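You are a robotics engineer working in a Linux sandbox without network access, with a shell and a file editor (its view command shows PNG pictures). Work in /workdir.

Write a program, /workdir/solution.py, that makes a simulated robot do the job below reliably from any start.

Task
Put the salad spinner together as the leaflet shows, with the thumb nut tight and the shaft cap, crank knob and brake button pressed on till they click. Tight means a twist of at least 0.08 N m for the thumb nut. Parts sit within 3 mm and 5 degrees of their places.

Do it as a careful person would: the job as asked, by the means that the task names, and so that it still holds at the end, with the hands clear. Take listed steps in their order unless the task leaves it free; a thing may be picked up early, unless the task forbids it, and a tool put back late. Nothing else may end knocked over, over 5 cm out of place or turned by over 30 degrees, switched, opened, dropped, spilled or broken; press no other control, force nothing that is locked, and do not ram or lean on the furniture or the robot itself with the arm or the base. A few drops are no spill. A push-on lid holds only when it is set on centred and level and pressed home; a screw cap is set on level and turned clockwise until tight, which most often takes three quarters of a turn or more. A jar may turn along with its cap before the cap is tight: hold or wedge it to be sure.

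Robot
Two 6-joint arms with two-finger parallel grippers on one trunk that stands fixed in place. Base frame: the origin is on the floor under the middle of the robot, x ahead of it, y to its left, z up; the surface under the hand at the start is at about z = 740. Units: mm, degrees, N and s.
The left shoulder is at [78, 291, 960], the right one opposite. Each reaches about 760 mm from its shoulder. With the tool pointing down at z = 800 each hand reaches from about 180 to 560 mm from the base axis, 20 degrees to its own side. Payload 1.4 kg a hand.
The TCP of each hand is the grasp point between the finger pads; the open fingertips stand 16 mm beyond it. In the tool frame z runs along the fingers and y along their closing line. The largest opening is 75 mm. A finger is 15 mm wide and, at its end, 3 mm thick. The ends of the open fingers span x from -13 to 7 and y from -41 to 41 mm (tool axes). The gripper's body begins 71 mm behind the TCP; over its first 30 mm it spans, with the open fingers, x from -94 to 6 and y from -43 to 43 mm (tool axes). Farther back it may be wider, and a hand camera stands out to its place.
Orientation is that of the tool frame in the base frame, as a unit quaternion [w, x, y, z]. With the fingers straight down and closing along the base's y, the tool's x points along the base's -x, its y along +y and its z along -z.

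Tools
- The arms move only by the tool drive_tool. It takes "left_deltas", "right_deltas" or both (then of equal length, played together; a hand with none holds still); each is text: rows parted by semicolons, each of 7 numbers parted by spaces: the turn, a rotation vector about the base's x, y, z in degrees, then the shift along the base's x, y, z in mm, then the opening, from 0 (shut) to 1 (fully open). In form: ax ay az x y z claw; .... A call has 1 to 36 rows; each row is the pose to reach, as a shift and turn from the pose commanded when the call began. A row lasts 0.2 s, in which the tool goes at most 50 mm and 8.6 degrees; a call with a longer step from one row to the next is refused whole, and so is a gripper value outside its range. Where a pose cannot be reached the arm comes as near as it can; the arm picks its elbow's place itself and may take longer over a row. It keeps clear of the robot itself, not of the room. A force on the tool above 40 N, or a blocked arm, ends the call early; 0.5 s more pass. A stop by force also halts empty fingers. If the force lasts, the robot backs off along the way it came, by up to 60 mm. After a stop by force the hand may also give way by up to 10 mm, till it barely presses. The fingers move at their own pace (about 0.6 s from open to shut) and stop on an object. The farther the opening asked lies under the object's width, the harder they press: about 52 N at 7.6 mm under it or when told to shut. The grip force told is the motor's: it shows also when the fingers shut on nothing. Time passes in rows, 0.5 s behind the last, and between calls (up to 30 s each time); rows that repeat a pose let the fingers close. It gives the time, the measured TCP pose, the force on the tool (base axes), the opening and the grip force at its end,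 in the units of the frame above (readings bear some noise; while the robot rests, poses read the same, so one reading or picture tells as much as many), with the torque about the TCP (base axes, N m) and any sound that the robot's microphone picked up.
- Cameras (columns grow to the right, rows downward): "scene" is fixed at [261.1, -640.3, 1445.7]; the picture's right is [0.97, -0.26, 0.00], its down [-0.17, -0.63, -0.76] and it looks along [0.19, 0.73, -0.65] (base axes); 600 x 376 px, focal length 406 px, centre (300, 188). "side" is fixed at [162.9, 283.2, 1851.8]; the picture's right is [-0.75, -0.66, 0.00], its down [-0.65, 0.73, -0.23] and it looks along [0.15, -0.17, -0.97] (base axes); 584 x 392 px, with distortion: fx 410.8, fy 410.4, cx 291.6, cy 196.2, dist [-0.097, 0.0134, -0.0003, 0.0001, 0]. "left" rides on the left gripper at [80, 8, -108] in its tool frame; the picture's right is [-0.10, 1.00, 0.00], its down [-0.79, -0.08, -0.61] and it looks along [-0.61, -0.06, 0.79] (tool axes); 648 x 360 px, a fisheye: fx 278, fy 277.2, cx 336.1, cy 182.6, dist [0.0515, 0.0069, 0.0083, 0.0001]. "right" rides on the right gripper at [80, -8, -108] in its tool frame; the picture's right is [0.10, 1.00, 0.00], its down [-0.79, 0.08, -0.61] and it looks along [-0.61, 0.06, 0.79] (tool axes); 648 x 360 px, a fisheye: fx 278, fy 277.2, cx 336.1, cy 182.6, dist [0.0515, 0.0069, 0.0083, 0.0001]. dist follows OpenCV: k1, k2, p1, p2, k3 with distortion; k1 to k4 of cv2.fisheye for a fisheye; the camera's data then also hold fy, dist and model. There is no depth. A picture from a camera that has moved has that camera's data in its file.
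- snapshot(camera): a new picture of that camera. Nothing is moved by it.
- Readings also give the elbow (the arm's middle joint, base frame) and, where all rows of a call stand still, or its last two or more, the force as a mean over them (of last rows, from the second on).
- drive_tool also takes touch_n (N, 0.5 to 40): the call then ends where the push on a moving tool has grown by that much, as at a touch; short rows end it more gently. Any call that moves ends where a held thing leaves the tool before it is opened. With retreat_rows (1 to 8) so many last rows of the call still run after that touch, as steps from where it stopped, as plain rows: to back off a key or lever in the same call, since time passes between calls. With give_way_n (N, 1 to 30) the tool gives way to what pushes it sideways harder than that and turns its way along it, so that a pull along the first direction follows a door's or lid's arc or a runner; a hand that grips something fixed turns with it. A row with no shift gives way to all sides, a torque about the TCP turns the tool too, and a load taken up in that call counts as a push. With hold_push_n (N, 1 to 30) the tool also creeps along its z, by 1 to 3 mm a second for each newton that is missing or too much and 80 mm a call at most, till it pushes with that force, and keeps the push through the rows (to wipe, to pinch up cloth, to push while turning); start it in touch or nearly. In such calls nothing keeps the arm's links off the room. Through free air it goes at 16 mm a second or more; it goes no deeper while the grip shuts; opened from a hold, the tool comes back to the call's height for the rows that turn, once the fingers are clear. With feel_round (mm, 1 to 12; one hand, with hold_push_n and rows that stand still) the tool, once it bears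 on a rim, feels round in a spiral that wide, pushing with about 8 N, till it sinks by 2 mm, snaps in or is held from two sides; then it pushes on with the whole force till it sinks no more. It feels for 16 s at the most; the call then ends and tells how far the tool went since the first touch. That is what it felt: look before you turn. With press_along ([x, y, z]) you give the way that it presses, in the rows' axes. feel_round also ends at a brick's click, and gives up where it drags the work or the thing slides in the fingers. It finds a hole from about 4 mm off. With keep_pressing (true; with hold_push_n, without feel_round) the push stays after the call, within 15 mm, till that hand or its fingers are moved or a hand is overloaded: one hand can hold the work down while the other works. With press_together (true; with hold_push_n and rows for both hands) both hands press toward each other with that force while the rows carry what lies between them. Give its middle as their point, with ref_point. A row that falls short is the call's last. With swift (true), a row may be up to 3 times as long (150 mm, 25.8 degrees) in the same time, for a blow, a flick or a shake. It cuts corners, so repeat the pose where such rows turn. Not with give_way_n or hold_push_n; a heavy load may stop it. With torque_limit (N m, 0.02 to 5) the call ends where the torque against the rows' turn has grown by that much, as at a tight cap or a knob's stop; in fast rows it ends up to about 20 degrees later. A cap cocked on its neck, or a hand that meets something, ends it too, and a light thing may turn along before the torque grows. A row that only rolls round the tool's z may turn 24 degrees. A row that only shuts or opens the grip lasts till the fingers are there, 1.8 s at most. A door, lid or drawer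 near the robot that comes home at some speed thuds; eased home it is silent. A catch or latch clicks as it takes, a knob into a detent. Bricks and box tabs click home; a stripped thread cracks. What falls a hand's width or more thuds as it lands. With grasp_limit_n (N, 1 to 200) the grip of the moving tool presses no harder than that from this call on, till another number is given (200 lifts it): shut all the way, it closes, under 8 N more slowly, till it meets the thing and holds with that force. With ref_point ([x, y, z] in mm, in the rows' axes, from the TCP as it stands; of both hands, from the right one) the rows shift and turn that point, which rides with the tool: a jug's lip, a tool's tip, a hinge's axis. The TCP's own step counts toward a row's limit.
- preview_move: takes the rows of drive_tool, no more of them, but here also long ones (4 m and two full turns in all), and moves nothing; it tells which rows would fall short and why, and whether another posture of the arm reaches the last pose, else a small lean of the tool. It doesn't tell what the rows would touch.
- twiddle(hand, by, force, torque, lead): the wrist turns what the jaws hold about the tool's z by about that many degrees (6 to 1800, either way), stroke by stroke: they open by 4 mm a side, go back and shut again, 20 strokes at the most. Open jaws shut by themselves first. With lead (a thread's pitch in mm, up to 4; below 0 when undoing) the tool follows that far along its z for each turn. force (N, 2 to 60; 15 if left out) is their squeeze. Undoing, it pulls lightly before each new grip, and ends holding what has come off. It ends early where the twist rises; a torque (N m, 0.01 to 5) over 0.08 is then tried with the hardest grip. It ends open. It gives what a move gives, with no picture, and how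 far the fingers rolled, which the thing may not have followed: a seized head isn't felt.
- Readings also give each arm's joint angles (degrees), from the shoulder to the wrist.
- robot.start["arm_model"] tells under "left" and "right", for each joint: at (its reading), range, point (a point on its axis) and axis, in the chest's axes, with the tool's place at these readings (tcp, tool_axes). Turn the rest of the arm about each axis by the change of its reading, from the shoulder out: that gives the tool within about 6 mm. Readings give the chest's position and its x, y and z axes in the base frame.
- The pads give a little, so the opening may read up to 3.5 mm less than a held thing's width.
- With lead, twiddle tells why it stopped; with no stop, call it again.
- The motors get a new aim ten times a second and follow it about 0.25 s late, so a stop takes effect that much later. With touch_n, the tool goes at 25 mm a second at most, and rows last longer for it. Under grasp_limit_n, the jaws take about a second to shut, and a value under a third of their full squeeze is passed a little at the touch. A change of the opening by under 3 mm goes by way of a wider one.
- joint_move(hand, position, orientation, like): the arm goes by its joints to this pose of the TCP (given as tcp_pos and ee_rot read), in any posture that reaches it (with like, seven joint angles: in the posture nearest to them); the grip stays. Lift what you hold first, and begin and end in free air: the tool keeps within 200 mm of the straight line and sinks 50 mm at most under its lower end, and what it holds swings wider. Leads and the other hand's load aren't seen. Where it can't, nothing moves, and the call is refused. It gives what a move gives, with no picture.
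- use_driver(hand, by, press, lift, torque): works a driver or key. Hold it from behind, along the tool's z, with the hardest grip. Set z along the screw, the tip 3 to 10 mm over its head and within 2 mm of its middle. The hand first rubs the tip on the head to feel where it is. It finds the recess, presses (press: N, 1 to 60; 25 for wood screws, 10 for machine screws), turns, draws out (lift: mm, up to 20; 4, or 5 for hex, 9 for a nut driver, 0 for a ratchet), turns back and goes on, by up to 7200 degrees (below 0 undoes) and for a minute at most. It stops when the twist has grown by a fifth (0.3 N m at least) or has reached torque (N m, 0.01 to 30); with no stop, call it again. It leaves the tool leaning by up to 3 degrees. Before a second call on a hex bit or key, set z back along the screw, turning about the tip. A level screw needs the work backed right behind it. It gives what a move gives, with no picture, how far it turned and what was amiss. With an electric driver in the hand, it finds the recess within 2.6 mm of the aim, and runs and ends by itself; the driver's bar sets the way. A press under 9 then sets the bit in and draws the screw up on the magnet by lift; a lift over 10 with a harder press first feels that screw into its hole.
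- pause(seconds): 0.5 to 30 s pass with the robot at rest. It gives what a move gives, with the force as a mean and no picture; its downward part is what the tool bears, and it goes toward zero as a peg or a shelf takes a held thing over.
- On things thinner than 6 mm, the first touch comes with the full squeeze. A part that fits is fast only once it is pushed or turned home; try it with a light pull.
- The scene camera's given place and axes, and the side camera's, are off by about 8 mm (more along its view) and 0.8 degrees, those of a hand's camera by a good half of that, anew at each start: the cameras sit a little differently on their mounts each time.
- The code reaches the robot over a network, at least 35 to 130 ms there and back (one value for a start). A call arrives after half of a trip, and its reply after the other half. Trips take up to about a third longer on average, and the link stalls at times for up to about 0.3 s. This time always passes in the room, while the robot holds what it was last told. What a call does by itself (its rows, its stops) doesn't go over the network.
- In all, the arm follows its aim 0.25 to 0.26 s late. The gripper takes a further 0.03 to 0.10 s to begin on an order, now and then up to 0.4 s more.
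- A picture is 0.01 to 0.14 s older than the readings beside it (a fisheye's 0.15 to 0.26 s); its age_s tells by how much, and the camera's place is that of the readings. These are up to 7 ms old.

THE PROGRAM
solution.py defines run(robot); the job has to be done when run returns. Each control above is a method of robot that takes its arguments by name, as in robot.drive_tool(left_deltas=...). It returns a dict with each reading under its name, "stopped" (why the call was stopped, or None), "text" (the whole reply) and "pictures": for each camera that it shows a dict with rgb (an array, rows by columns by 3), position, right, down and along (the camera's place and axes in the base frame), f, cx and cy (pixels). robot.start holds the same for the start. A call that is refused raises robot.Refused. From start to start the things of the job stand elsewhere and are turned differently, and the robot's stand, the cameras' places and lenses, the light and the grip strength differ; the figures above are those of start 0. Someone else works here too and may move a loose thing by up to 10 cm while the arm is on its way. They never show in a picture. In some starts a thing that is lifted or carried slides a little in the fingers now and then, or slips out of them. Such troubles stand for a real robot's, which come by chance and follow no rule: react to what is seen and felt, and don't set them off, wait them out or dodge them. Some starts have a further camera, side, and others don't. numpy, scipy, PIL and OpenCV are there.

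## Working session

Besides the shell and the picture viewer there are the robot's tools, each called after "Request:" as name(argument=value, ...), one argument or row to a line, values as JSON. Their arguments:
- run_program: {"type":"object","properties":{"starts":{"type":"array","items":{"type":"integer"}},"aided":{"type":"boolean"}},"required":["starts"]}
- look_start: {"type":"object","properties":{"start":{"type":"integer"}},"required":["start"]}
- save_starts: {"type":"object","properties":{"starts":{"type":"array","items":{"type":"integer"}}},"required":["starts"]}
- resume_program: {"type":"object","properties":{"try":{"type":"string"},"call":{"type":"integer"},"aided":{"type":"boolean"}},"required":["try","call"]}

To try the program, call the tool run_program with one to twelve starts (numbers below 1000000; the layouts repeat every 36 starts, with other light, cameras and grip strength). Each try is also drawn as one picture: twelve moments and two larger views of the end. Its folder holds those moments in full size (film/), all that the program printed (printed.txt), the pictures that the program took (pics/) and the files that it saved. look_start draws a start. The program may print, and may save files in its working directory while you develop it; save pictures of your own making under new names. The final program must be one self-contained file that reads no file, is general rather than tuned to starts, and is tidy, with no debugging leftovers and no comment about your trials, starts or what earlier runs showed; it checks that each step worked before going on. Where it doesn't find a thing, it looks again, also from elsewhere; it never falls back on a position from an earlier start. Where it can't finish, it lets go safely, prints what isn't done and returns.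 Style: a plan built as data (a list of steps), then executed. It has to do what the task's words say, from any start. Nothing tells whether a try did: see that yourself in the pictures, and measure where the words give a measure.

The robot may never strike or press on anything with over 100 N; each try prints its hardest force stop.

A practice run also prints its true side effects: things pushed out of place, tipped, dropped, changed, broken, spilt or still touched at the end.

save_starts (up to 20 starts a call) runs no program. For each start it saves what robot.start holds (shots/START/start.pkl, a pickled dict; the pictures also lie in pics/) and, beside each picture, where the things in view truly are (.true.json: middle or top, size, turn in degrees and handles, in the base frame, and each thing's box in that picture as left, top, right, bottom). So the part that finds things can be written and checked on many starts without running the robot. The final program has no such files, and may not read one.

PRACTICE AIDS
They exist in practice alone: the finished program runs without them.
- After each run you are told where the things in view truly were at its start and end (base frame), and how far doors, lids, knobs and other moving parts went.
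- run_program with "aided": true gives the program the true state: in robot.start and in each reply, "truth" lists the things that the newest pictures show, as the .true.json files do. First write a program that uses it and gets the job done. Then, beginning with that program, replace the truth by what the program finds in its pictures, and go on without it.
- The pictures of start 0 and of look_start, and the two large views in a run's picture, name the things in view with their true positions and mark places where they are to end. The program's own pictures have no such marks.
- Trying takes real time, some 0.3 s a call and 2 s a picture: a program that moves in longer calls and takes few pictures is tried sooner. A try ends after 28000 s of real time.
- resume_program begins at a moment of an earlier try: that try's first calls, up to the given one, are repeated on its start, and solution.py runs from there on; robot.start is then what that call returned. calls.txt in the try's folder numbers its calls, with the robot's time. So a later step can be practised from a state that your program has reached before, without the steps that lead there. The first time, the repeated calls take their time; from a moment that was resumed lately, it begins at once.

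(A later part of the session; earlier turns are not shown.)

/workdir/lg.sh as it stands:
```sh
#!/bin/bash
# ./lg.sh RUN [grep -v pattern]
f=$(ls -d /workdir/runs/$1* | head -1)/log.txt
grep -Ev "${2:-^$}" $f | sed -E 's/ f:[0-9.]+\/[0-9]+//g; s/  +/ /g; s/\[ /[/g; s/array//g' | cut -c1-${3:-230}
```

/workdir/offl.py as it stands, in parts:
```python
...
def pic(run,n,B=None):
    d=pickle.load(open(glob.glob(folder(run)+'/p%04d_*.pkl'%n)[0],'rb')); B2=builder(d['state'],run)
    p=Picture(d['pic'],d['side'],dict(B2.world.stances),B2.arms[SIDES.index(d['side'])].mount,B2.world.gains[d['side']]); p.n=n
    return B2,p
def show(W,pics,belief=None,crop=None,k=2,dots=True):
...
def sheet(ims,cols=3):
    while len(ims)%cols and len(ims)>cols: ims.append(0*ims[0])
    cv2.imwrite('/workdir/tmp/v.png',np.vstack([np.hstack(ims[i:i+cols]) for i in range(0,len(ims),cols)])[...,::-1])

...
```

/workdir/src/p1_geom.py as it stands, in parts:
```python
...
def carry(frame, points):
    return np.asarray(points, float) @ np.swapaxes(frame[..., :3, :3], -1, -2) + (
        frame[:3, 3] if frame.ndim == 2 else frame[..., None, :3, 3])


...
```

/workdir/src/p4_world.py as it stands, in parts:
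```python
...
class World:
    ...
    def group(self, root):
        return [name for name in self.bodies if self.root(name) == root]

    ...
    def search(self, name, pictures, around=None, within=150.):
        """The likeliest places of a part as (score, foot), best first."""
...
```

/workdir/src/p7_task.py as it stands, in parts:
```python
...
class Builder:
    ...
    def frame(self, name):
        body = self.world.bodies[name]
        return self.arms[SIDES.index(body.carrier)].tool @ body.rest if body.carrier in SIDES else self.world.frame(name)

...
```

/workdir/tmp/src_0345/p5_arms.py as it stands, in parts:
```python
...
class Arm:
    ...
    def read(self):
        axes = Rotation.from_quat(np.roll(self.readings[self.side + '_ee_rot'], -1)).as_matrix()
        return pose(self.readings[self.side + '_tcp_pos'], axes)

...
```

View /workdir/runs/031_start58/film.png

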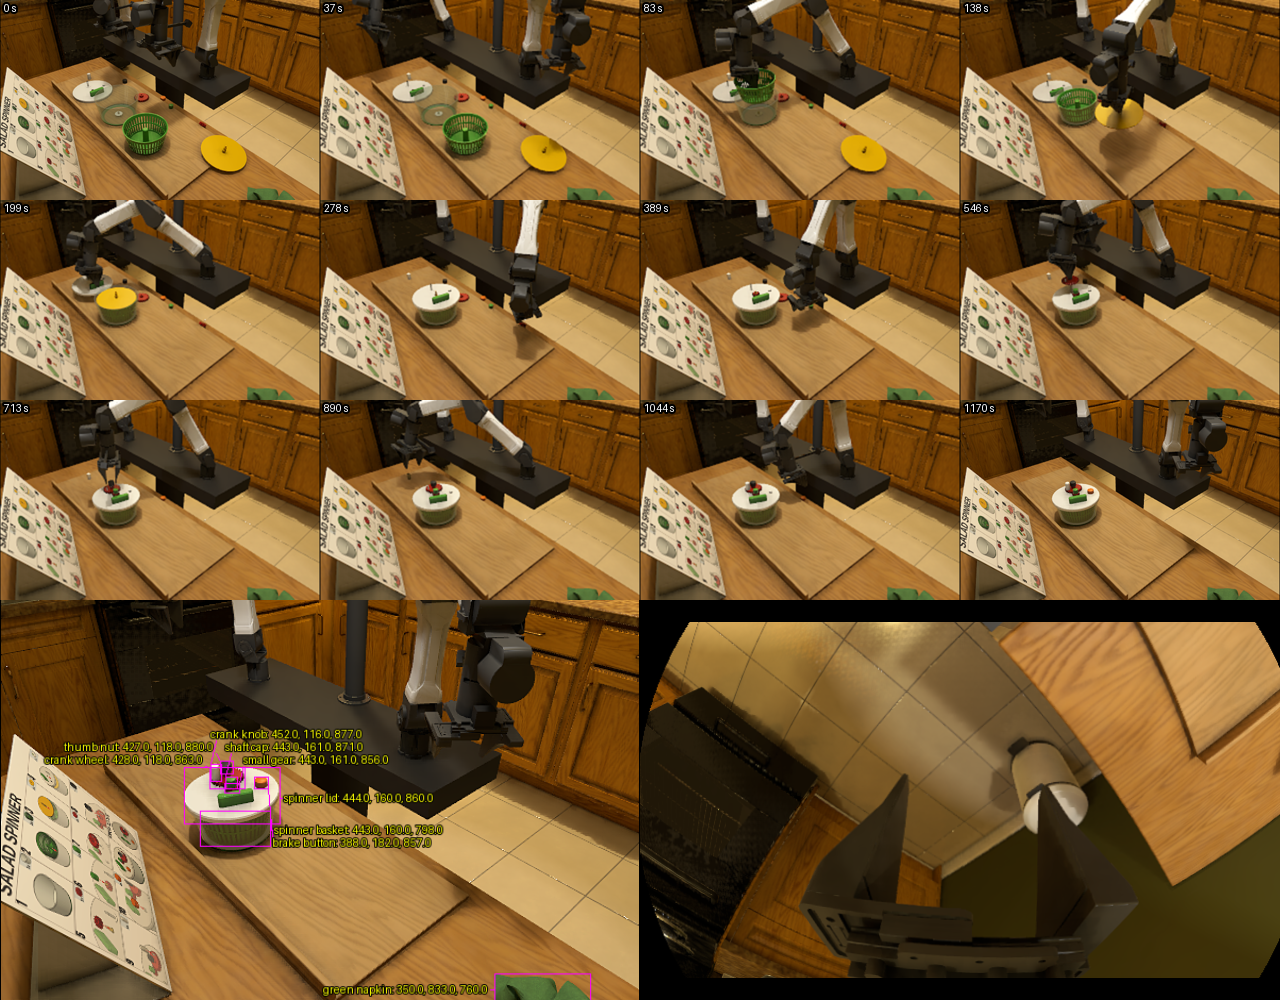

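```bash
cd /workdir && ./lg.sh 031 "update|settled|checkpoint|search|watch" 210 | tail -n +18
```

```text
[25 66s] button E[212. 182.7 756.9] y-0 t0.1 T[215, 183, 747] y68 t0
[25 66s] move basket left last cost 0.41 site (0, 0, 42) pick [-10. 42. 87. 46. 90. 5.] pitch 8 goal [441. 161. 761.] [19. 42. 85. 49. 89. -4.] pitch 8 tilt 0 yaw -38
[34 102s] fingers 0 19.90 tool [456.6 366.1 803.7]
[35 105s] took basket E[456.9 365.8 835. ] y0 t0.2 T[457, 366, 835] y-90 t0 w 19.90
[41 127s] in hand basket E[438. 160.3 890.4] y-38 t1.3 T[439, 161, 889] y-128 t1 miss [-4.1 -0.6 91.8] | bowl E[441.3 161.1 799.9] y-0 t0.2 T[442, 162, 799] y-90 t0
[44 137s] in hand basket E[441.7 161.6 843.6] y-38 t0.1 T[442, 162, 842] y-128 t0 miss [0.4 0.6 45. ] | bowl E[441.4 161.1 799.9] y-0 t0.2 T[442, 162, 799] y-90 t0
[46 145s] press 3 {} off [-0.3 -0.4 0.3] F [0.5, 0.9, 2.2] w 19.90 T[442, 161, 798] y-128 t0
[51 154s] choose basket 0.84 lead 0.84
[51 155s] checked bowl basket E[441.2 161.1 798.6] y-38 t0.2 T[442, 161, 798] y-128 t0
[51 155s] move disc left last cost 1.82 site (0, 0, 18) pick [-55. 41. 96. 44. 87. 35.] pitch 3 goal [441. 161. 829.] [19. 39. 79. 57. 89. -4.] pitch 8 tilt 0 yaw -113
[61 181s] fingers 0 10.80 tool [285.6 584.4 779.5]
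[62 184s] took disc E[286.3 586.8 823.9] y0 t7.7 T[286, 587, 821] y-41 t7 w 10.80
[69 208s] in hand disc E[439.1 161.9 876.7] y-113 t0.2 T[440, 162, 876] y-155 t0 miss [-2.4 0.6 26.3] | bowl E[441.5 161.3 799.9] y-0 t0.2 T[442, 162, 799] y-90 t0
[73 220s] in hand disc E[441.6 160.4 878.6] y-113 t0.1 T[442, 161, 878] y-155 t0 miss [0.2 -0.8 28.2] | bowl E[441.3 161.1 799.9] y-0 t0.2 T[442, 162, 799] y-90 t0
[75 229s] press 3 {} off [0.2 -1.3 -0. ] F [1.9, -1.1, 3.4] w 10.80 T[442, 160, 850] y-155 t0
[80 239s] choose disc 0.74 lead 0.73
[80 239s] checked bowl disc E[442.3 160.1 850.5] y-113 t0.2 T[442, 160, 850] y-155 t0
[80 239s] move lid left last cost 2.52 site (-45.9, 0.0, 20) pick [40. 60. 59. 52. 100. 39.] pitch 16 goal [442. 160. 839.] [13. 30. 92. 46. 91. 5.] pitch 16 tilt 0 yaw -98
[93 265s] fingers 0 15.70 tool [434.4 -28.9 785.3]
[94 268s] took lid E[433.8 -71.7 812.5] y-90 t0.5 T[434, -70, 812] y-90 t1 w 15.70
[101 293s] in hand lid E[441.2 164.3 895.3] y-98 t1.5 T[440, 165, 896] y-98 t1 miss [-2.5 3.4 34.6] | bowl E[443. 161. 800.] y-0 t0.2 T[442, 162, 799] y-90 t0
[104 302s] in hand lid E[442.1 162. 901.8] y-98 t0.1 T[441, 163, 902] y-98 t0 miss [-1.1 0.9 41. ] | bowl E[443. 161. 800.] y-0 t0.2 T[442, 162, 799] y-90 t0
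[109 321s] press 3 {} off [0.5 0.1 -0.8] F [0.2, 0.0, 3.7] w 15.70 T[443, 162, 860] y-98 t0
[114 331s] choose lid 0.75 lead 0.74
[114 331s] checked bowl lid E[442.9 160.1 860.7] y-98 t0.2 T[443, 162, 860] y-98 t0
[123 355s] choose gear 0.46 lead 0.02
[127 369s] choose gear 0.72 lead 0.25
[127 369s] located gear E[223.4 433. 755. ] y-158 t38.1 T[224, 433, 753] y-105 t38
[127 370s] move gear left relay cost 28.49 site (0, 0, 7.5) pick [-27. 38. 116. 50. 97. -24.] pitch 22 goal [418. 521. 761.] [-45. 66. 60. 72. 65. 58.] pitch 28 tilt 32 yaw -56
[134 394s] fingers 0 28.00 tool [224.9 432.9 768.7]
[135 396s] took gear E[226.4 433.6 795.1] y-159 t38.4 T[227, 434, 793] y-104 t38 w 28.10
[146 427s] choose gear 0.78 lead 0.39
[146 427s] located gear E[419.1 517.5 758.8] y13 t0.1 T[418, 519, 758] y-4 t0
[146 427s] move gear left last cost 3.02 site (0, 0, 7.5) pick [-30. 49. 82. 44. 89. -2.] pitch 8 goal [444. 161. 851.] [20. 39. 77. 62. 83. -41.] pitch 8 tilt 1 yaw -76
[153 448s] fingers 0 27.40 tool [418.4 517.6 770. ]
[154 450s] took gear E[420.6 518.2 791.5] y14 t0.2 T[420, 520, 791] y-5 t0 w 27.40
[161 474s] in hand gear E[444.2 159.2 895.4] y-78 t1.7 T[444, 160, 895] y-95 t1 miss [0.2 -2. 38.3] | disc E[443.8 161.2 850.6] y-113 t1.0 T[443, 161, 850] y-155 t0
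[164 484s] in hand gear E[443.9 161.5 883.4] y-78 t1.0 T[444, 162, 883] y-94 t1 miss [0.1 0.2 26.3] | disc E[443.7 161.3 850.5] y-113 t1.0 T[443, 161, 850] y-155 t0
[166 498s] press 3 {} off [-0.7 -1.6 -0.3] F [0.3, -0.9, 2.9] w 27.40 T[443, 161, 857] y-94 t2
[171 511s] choose gear 0.74 lead 0.73
[171 511s] checked disc gear E[443.4 162. 857. ] y-76 t1.0 T[443, 161, 856] y-94 t0
[179 532s] choose cap 0.83 lead 0.33
[179 532s] located cap E[241. 267.3 760.9] y0 t0.0 T[242, 267, 760] y176 t0
[179 533s] move cap left last cost 4.45 site (0, 0, 8) pick [19. 24. 133. 35. 94. -26.] pitch 10 goal [443. 162. 864.] [28. 40. 76. 70. 98. -78.] pitch 9 tilt 1 yaw -61
[187 550s] fingers 0 18.90 tool [242.2 264.6 770.7]
[188 551s] took cap E[244.3 264.4 796.8] y-0 t0.6 T[245, 264, 796] y176 t1 w 18.90
[191 560s] in hand cap E[444.6 163.5 898.2] y-61 t1.2 T[445, 163, 899] y115 t1 miss [1.4 1.6 26.7] | disc E[443.2 161.9 850.6] y-113 t1.0 T[443, 161, 850] y-155 t0
[195 571s] in hand cap E[443.9 162.6 888.3] y-61 t0.7 T[444, 162, 889] y115 t3 miss [0.4 0.5 16.7] | disc E[443.2 161.8 850.6] y-113 t1.0 T[443, 161, 850] y-155 t0
[201 592s] press 3 {} off [1.1 0.9 -0.6] F [0.3, -1.8, 3.3] w 18.90 T[444, 162, 872] y115 t3
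[202 603s] reply ['heard: snap']
[202 603s] press 14 {} off [0.7 2.5 -2.3] F [0.6, -3.5, 13.8] w 18.90 T[444, 163, 871] y114 t1
[203 610s] press 3 {} off [0.6 2.4 -1.8] F [-0.4, -0.8, 6.3] w 18.90 T[444, 163, 871] y114 t1
[207 619s] choose cap 0.57 lead 0.60
[207 619s] checked disc cap E[443.7 165.8 870.3] y-61 t1.0 T[443, 161, 871] y114 t0
[212 630s] choose cap 0.71 lead 0.72
[212 631s] checked disc cap E[443.5 163.2 871.5] y-61 t1.0 T[443, 161, 871] y114 t0
[218 645s] choose wheel 0.71 lead 0.71
[218 646s] pin 2 habit 2.50 lead 0.20 wheel E[293.8 125.8 764.3] y-16 t0.2 T[295, 125, 764] y-16 t0
[218 646s] pin 2 habit 0 lead 0.20 wheel E[293.8 125.8 764.3] y-16 t0.2 T[295, 125, 764] y-16 t0
[226 665s] pin 3 habit 0 lead 5.03 wheel E[293.7 125.8 764.3] y-16 t0.2 T[295, 125, 764] y-16 t0
[226 665s] located wheel E[293.7 125.8 764.3] y-16 t0.2 T[295, 125, 764] y-16 t0
[226 665s] move wheel left last cost 2.29 site (0, 0, 18) pick [35. 20. 131. 16. 90. 3.] pitch 16 goal [437. 117. 852.] [25. 33. 84. 50. 92. 9.] pitch 16 tilt 0 yaw -0
[233 681s] pin 3 habit 2.50 lead 0.14 wheel E[294.3 125.9 764.2] y-30 t0.3 T[295, 125, 764] y-16 t0
[237 692s] fingers 0 17.00 tool [293.6 126.7 784.4]
[238 694s] took wheel E[296.6 123.9 798.3] y-30 t0.4 T[298, 124, 798] y-16 t1 w 17.00
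[244 712s] in hand wheel E[437.2 119.8 901.6] y-0 t1.2 T[436, 119, 902] y14 t0 miss [-0.4 2.6 38.1] | lid E[443.4 163.1 860.8] y-97 t0.2 T[443, 162, 860] y-97 t0
[248 722s] in hand wheel E[438.1 118. 903.2] y-2 t0.1 T[438, 117, 903] y12 t1 miss [0.8 0.8 39.8] | lid E[443.4 163.1 860.8] y-97 t0.2 T[443, 162, 860] y-97 t0
[254 744s] press 3 {} off [0.2 -0.4 -1. ] F [0.4, -0.6, 3.5] w 17.00 T[437, 116, 863] y12 t1
[259 753s] choose wheel 0.74 lead 0.73
[259 753s] checked lid wheel E[437.3 117.1 863.4] y-2 t0.3 T[437, 116, 863] y12 t0
[267 773s] choose nut 0.84 lead 0.46
[267 773s] located nut E[269.8 -46.3 760.4] y-0 t0.3 T[271, -47, 760] y-18 t0
[267 774s] move nut left last cost 1.01 site (0, 0, 8.5) pick [57. 46. 90. 40. 89. -3.] pitch 8 goal [437. 117. 872.] [24. 41. 69. 66. 91. 9.] pitch 8 tilt 0 yaw 45
[275 789s] fingers 0 22.60 tool [267.6 -45.6 771.2]
[276 790s] took nut E[268.9 -49.3 797.6] y0 t0.4 T[270, -50, 797] y-19 t0 w 22.60
[282 809s] in hand nut E[437.4 118.4 901.4] y45 t1.4 T[437, 117, 901] y28 t1 miss [0.3 1.8 21.2] | lid E[443.2 162.4 860.8] y-97 t0.3 T[443, 162, 860] y-98 t0
[285 817s] in hand nut E[437.8 118.3 896.4] y45 t0.0 T[437, 117, 896] y28 t3 miss [0.7 2. 16.2] | lid E[443.2 162.3 860.7] y-97 t0.4 T[443, 162, 860] y-98 t0
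[292 835s] in hand nut E[437.6 116.5 898.5] y45 t1.1 T[437, 115, 899] y29 t3 miss [0.6 0.3 18.4] | lid E[443.2 162.3 860.7] y-97 t0.4 T[443, 162, 860] y-98 t0
[296 847s] press 3 {} off [0.2 -0.2 5.4] F [2.8, 0.0, 3.9] w 22.90 T[437, 115, 886] y29 t1
[301 857s] choose nut 0.70 lead 0.70
[301 857s] checked lid nut E[436.2 115.4 886.2] y45 t0.4 T[437, 116, 886] y29 t0
[301 857s] strokes left 11.45 (156, 'pitch 8')
[301 858s] strokes right 19.36 (108, 'pitch 51')
[311 877s] fingers 0 22.50 tool [436.9 118.9 902.2]
[312 896s] press 6 {'torque_limit': 0.2} turn off [0.5 0.9 6. ] F [-2.5, 0.7, 7.6] w 22.60 T[437, 116, 885] y-166 t0
[315 903s] stroke 194.80 False dragged -0.13 above 5.41 share 0.81 nut E[436.1 116.6 885.6] y45 t0.3 T[436, 116, 885] y-166 t0 lid E[441.8 161.7 860.6] y-98 t0.3 T[443, 161, 860] y-98 t0 T [0.0, 0.02]
[318 912s] fingers 0 23.20 tool [436.1 118.9 899.8]
[319 934s] press 6 {'torque_limit': 0.2} turn off [0.5 1. 5.4] F [-0.8, 0.2, 6.7] w 23.20 T[435, 116, 885] y-2 t0
[322 942s] stroke 194.90 False dragged 2.92 above 4.87 share 0.77 nut E[434. 116.6 884.9] y42 t0.4 T[435, 117, 885] y-1 t0 lid E[442. 161.3 860.6] y-101 t0.3 T[443, 161, 860] y-100 t0 T [0.01, 0.02]
[325 951s] fingers 0 23.00 tool [433.9 119. 898.9]
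[326 978s] press 6 {'torque_limit': 0.2} turn off [0.5 1. 4.9] F [-3.2, 2.1, 5.4] w 23.00 T[434, 117, 884] y163 t0
[329 986s] stroke 194.94 False dragged 0.53 above 4.36 share 0.73 nut E[433.9 116.5 884.4] y41 t0.4 T[434, 117, 884] y163 t0 lid E[442.2 161. 860.5] y-101 t0.3 T[443, 161, 860] y-101 t0 T [-0.02, 0.01]
[332 996s] fingers 0 23.40 tool [433. 117.9 898. ]
[333 1019s] press 6 {'torque_limit': 0.2} turn off [0.5 1. 4.4] F [-3.0, 1.3, 5.8] w 23.40 T[434, 117, 884] y-31 t0
[336 1027s] stroke 195.03 False dragged 0.41 above 3.97 share 0.78 nut E[433.2 117.4 884. ] y41 t0.4 T[434, 117, 884] y-31 t0 lid E[441.8 161.9 860.4] y-101 t0.3 T[443, 162, 860] y-101 t0 T [0.01, -0.04]
[339 1038s] fingers 0 23.20 tool [432.7 118.8 898. ]
[340 1062s] press 6 {'torque_limit': 0.2} turn off [0.5 1.1 4. ] F [1.3, 0.0, 6.9] w 23.20 T[433, 117, 883] y134 t0
[343 1069s] stroke 194.42 False dragged 0.18 above 3.44 share 0.73 nut E[433.3 117.4 883.4] y41 t0.4 T[433, 117, 883] y134 t0 lid E[442.1 161.8 860.4] y-102 t0.3 T[443, 162, 860] y-102 t0 T [0.01, 0.0]
[346 1078s] fingers 0 22.80 tool [433. 119.7 897.2]
[347 1098s] press 6 {'torque_limit': 0.2} turn off [0.5 1.1 3.4] F [0.6, -0.5, 6.6] w 22.80 T[434, 117, 882] y-60 t0
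[350 1105s] stroke 194.52 False dragged 0.52 above 2.84 share 0.70 nut E[432.8 117. 882.7] y40 t0.5 T[433, 117, 883] y-60 t0 lid E[442. 161.3 860.4] y-102 t0.3 T[443, 162, 860] y-102 t0 T [-0.04, -0.02]
[353 1114s] fingers 0 22.90 tool [431.8 118.7 897.9]
[354 1133s] press 6 {'torque_limit': 0.2} turn off [0.5 1.1 2.8] F [-2.0, 0.8, 7.7] w 23.10 T[432, 117, 882] y105 t0
[357 1140s] stroke 194.85 False dragged 0.09 above 2.25 share 0.68 nut E[431.8 117.2 882.1] y40 t0.5 T[432, 117, 882] y105 t0 lid E[441.1 161.4 860.3] y-102 t0.3 T[442, 162, 860] y-102 t0 T [-0.01, 0.01]
[360 1150s] fingers 0 23.10 tool [431.3 117.9 896. ]
[361 1168s] press 6 {'torque_limit': 0.2} turn off [0.5 1.1 2.3] F [-3.3, 1.7, 5.6] w 23.10 T[432, 117, 881] y-89 t0
[364 1175s] stroke 194.94 False dragged 0.16 above 1.70 share 0.70 nut E[431.8 117.3 881.6] y40 t0.5 T[432, 117, 881] y-90 t0 lid E[441.3 161.5 860.4] y-102 t0.3 T[442, 162, 860] y-103 t0 T [0.01, -0.03]
[367 1184s] fingers 0 22.90 tool [431.6 120.4 895.4]
[368 1204s] press 6 {'torque_limit': 0.2} turn off [0.5 1.1 1.7] F [-3.7, 3.9, 6.2] w 22.90 T[432, 117, 881] y75 t0
[371 1212s] stroke 194.82 False dragged 0.96 above 1.03 share 0.69 nut E[431. 117.3 880.9] y39 t0.6 T[432, 117, 881] y75 t0 lid E[441.2 161.4 860.4] y-103 t0.4 T[442, 162, 860] y-103 t0 T [0.0, 0.05]
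[374 1223s] fingers 0 23.00 tool [430.7 118.6 896.1]
[375 1244s] press 6 {'torque_limit': 0.2} turn off [0.5 1.1 1. ] F [-1.3, 1.4, 6.0] w 23.00 T[431, 117, 880] y-119 t0
[378 1251s] stroke 194.84 False dragged 0.32 above 0.41 share 0.70 nut E[430.3 117. 880.2] y39 t0.6 T[431, 117, 880] y-119 t0 lid E[440.6 161. 860.3] y-104 t0.4 T[442, 162, 860] y-103 t0 T [-0.01, -0.02]
[381 1261s] fingers 0 22.90 tool [430.8 118.2 894.6]
[382 1281s] press 6 {'torque_limit': 0.2} turn off [0.5 1.1 0.4] F [0.3, -0.1, 7.1] w 22.90 T[432, 117, 880] y46 t0
[385 1288s] stroke 194.51 False dragged -0.03 above -0.08 share 0.68 nut E[430.8 116.9 879.7] y39 t0.5 T[432, 117, 880] y45 t0 lid E[441.2 160.9 860.3] y-104 t0.3 T[442, 161, 860] y-104 t0 T [-0.01, 0.01]
[388 1299s] fingers 0 23.20 tool [430.2 118.6 894.3]
[389 1311s] reply ['stopped in row 6 (left hand): the torque grew by the amount asked; the commanded pose is now the measured one']
[389 1311s] press 6 {'torque_limit': 0.2} turn off [0.5 1.1 -0.1] F [0.5, 0.1, -0.6] w 22.90 T[430, 117, 880] y21 t0
[392 1317s] stroke 37.03 True dragged 1.88 above -0.35 share 0.55 nut E[429. 117.1 879.5] y37 t0.4 T[430, 117, 880] y21 t0 lid E[440.8 160.7 860.3] y-106 t0.2 T[442, 161, 860] y-106 t0 T [0.01, -0.03]
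[394 1323s] fingers 0 23.20 tool [428.7 118.1 893.7]
[395 1328s] reply ['stopped in row 3 (left hand): the torque grew by the amount asked; the commanded pose is now the measured one']
[395 1328s] press 10 {'torque_limit': 0.25} turn off [0.6 1.1 -0.3] F [-0.7, 0.2, 0.1] w 22.80 T[425, 118, 880] y15 t0
[398 1335s] stroke 14.80 True dragged 6.44 above -0.18 share 0.61 nut E[423.5 118.3 879.7] y31 t0.4 T[425, 118, 880] y15 t0 lid E[440.2 160.2 860.3] y-112 t0.2 T[442, 161, 860] y-112 t0 T [0.01, -0.01]
[400 1341s] pin 0 habit 0 lead 0.00 wheel E[423.4 118.1 862.6] y-16 t0.3 T[425, 118, 863] y-2 t0
[403 1349s] pin 1 habit 0 lead 7.52 wheel E[423.9 118.7 862.4] y-2 t0.3 T[425, 118, 863] y-2 t0
[414 1373s] choose knob 0.80 lead 0.33
[414 1373s] located knob E[386.1 -203.1 767.7] y0 t0.2 T[389, -202, 768] y113 t0
[414 1374s] move knob left last cost 2.60 site (0, 0, 20) pick [55. 70. 44. 39. 87. -4.] pitch 31 goal [449. 118. 861.] [26. 22. 101. 30. 97. 13.] pitch 31 tilt 0 yaw 49
[425 1401s] fingers 0 17.00 tool [383.8 -199.9 779.2]
[426 1404s] took knob E[383.4 -203.7 807.1] y-0 t0.1 T[386, -203, 807] y113 t0 w 17.00
[433 1424s] pin 2 habit 2.50 lead 1.60 wheel E[424.1 118.8 862.8] y-3 t0.3 T[425, 118, 863] y-2 t0
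[433 1424s] in hand knob E[447.3 117.9 915.2] y49 t1.3 T[449, 117, 915] y162 t1 miss [-2. 0. 37.5] | wheel E[424.1 118.8 862.8] y-3 t0.3 T[425, 118, 863] y-2 t0
[437 1435s] pin 1 habit 2.50 lead 1.04 wheel E[424.1 118.7 862.8] y-3 t0.3 T[425, 118, 863] y-2 t0
[437 1435s] in hand knob E[449.9 118.6 898.7] y50 t0.5 T[451, 118, 899] y163 t1 miss [1. 0.9 21. ] | wheel E[424.1 118.7 862.8] y-3 t0.3 T[425, 118, 863] y-2 t0
[442 1451s] reply ['heard: snap']
[442 1451s] press 3 {} off [0.3 0. -0.9] F [-0.9, -0.8, 3.6] w 17.00 T[450, 116, 877] y163 t1
[443 1460s] press 14 {} off [2. -0.6 -1.6] F [-2.9, 1.9, 12.8] w 17.00 T[451, 116, 877] y162 t1
[444 1466s] press 3 {} off [2. -0.4 -1.2] F [-3.3, 1.0, 5.4] w 17.00 T[451, 116, 877] y162 t1
[449 1477s] choose knob 0.70 lead 0.68
[449 1477s] checked wheel knob E[451.1 117.6 877.9] y49 t0.4 T[451, 116, 877] y162 t0
[464 1517s] choose button 0.80 lead 0.24
[464 1517s] located button E[213.1 182.4 748. ] y0 t0.4 T[215, 183, 747] y68 t0
[464 1520s] move button left relay cost 24.27 site (0, 0, 8.5) pick [41. 26. 134. 32. 92. -20.] pitch 8 goal [266. 66. 755.] [47. 35. 109. 39. 89. -2.] pitch 0 tilt 8 yaw 12
[470 1534s] TROUBLE the hand does not get to the button
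[470 1536s] move button left relay cost 27.85 site (0, 0, 8.5) pick [24. 31. 128. 39. 83. 23.] pitch 16 goal [266. 66. 755.] [47. 44. 96. 54. 90. -2.] pitch 10 tilt 5 yaw -49
[479 1554s] fingers 0 24.90 tool [214.6 183.4 761.7]
[480 1556s] took button E[217.9 182.2 783.1] y0 t0.2 T[219, 181, 782] y71 t1 w 24.90
[490 1577s] choose button 0.79 lead 0.40
[490 1577s] located button E[265.6 68.9 759.3] y-0 t0.0 T[267, 69, 759] y22 t0
[490 1577s] move button left last cost 3.25 site (0, 0, 7.5) pick [46. 25. 128. 16. 86. -14.] pitch 16 goal [387. 182. 851.] [19. 19. 108. 41. 91. 4.] pitch 16 tilt 0 yaw 46
[498 1596s] fingers 0 25.10 tool [265.6 67.7 771. ]
[499 1598s] took button E[266.8 65.5 795.3] y0 t0.9 T[267, 67, 795] y22 t1 w 25.10
[506 1621s] choose button 0.50 lead 0.48
[506 1621s] in hand button E[383.4 183.9 911.1] y46 t4.8 T[384, 184, 910] y67 t0 miss [-3.8 1.7 53.1] | lid E[442.5 160.4 860.9] y-111 t0.2 T[443, 160, 860] y-111 t0
[512 1643s] choose button 0.60 lead 0.28
[512 1643s] in hand button E[393.1 182.9 865.2] y46 t8.8 T[387, 184, 872] y68 t4 miss [5.3 0.9 7.2] | lid E[442.6 160.4 860.9] y-111 t0.2 T[443, 160, 860] y-111 t0
[514 1650s] in hand button E[387.5 182.4 873. ] y46 t0.5 T[379, 184, 880] y68 t12 miss [0.7 0.1 15. ] | lid E[442.6 160.3 860.9] y-111 t0.2 T[443, 160, 860] y-111 t0
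[518 1673s] press 3 {} off [2.1 -0.1 -1.7] F [-0.6, 0.6, 3.9] w 25.00 T[380, 183, 863] y67 t13
[519 1688s] reply ['heard: snap']
[519 1688s] press 14 {} off [10.3 -1.5 -7.7] F [-2.4, -1.1, 11.7] w 25.10 T[387, 182, 857] y66 t1
[520 1698s] press 3 {} off [10.2 -1.9 -7.5] F [-2.9, 0.6, 5.9] w 25.10 T[388, 182, 857] y66 t1
[521 1702s] reply ['heard: pop']
[522 1705s] reply ['heard: snap']
[525 1713s] choose button 0.77 lead 0.77
[525 1713s] checked lid button E[397.5 178.9 850.9] y47 t2.8 T[388, 182, 857] y66 t0
[533 1742s] choose button 0.79 lead 0.78
[533 1742s] checked lid button E[386.8 181.4 857.9] y47 t0.2 T[388, 182, 857] y66 t0
[533 1742s] clearing
[536 1752s] END pics 108 cpu 107.84
```

```bash
cd /workdir && ls runs/031*/p050* runs/031*/p051* && grep -n "^\[\(50[0-9]\|51[0-9]\) " runs/031*/log.txt | cut -c1-220 && python3 - <<'E'
exec(open('/workdir/offl.py').read())
import re
ims=[]
for f in sorted(glob.glob('/workdir/runs/031*/p05[01]*')):
    n=int(re.search(r'p(\d{4})',f).group(1))
    if 500<n<516:
        B,p=pic('031',n); c=carry(B.frame('button'),7*Z); ims+=show(B.world,[p],crop=c,k=5)
sheet(ims,3)
E
```

```text
runs/031_start58/p0505_left.pkl
runs/031_start58/p0506_right.pkl
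runs/031_start58/p0512_left.pkl
runs/031_start58/p0514_left.pkl
316:[504 1617s]   watch 2 [306.5  63.6 945.6] [ 58.   5. 118.   3.  92.  -0.]
317:[506 1620s]   update ['l', 'r'] lid:0.72/249 basket:0.72/59 board:0.87/63 wheel:0.64/141 cap:0.50/29 nut:0.69/92 knob:0.54/40 gear:0.51/19 f:0.77/31 f:0.71/31
318:[506 1621s]   choose button 0.50 lead 0.48
319:[506 1621s]   in hand button E[383.4 183.9 911.1] y46 t4.8 T[384, 184, 910] y67 t0 miss [-3.8  1.7 53.1] | lid E[442.5 160.4 860.9] y-111 t0.2 T[443, 160, 860] y-111 t0
320:[511 1641s]   settled [-0.3  0.3 -1. ] trim [ 0.01 -0.1  -0.34  0.15  0.06 -0.02]
321:[512 1642s]   update ['l'] lid:0.66/99 basket:0.76/34 board:0.73/11 wheel:0.66/58 gear:0.51/17 cap:0.59/29 nut:0.51/24
322:[512 1643s]   choose button 0.60 lead 0.28
323:[512 1643s]   in hand button E[393.1 182.9 865.2] y46 t8.8 T[387, 184, 872] y68 t4 miss [5.3 0.9 7.2] | lid E[442.6 160.4 860.9] y-111 t0.2 T[443, 160, 860] y-111 t0
324:[513 1648s]   settled [-0.3 -0.3 -0.4] trim [ 0.01 -0.1  -0.34  0.15  0.06 -0.02]
325:[514 1650s]   update ['l'] lid:0.61/106 basket:0.80/38 board:0.68/11 wheel:0.59/61 gear:0.22/13 cap:0.49/37 nut:0.55/30
326:[514 1650s]   in hand button E[387.5 182.4 873. ] y46 t0.5 T[379, 184, 880] y68 t12 miss [ 0.7  0.1 15. ] | lid E[442.6 160.3 860.9] y-111 t0.2 T[443, 160, 860] y-111 t0
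327:[516 1660s]   settled [-0.3 -0.  -0.6] trim [-0.07 -0.07 -0.27 -0.01  0.05 -0.07]
328:[518 1673s]   press 3 {}  off [ 2.1 -0.1 -1.7] F [-0.6, 0.6, 3.9] w 25.00 T[380, 183, 863] y67 t13
329:[519 1688s]   reply ['heard: snap']
330:[519 1688s]   press 14 {}  off [10.3 -1.5 -7.7] F [-2.4, -1.1, 11.7] w 25.10 T[387, 182, 857] y66 t1
```

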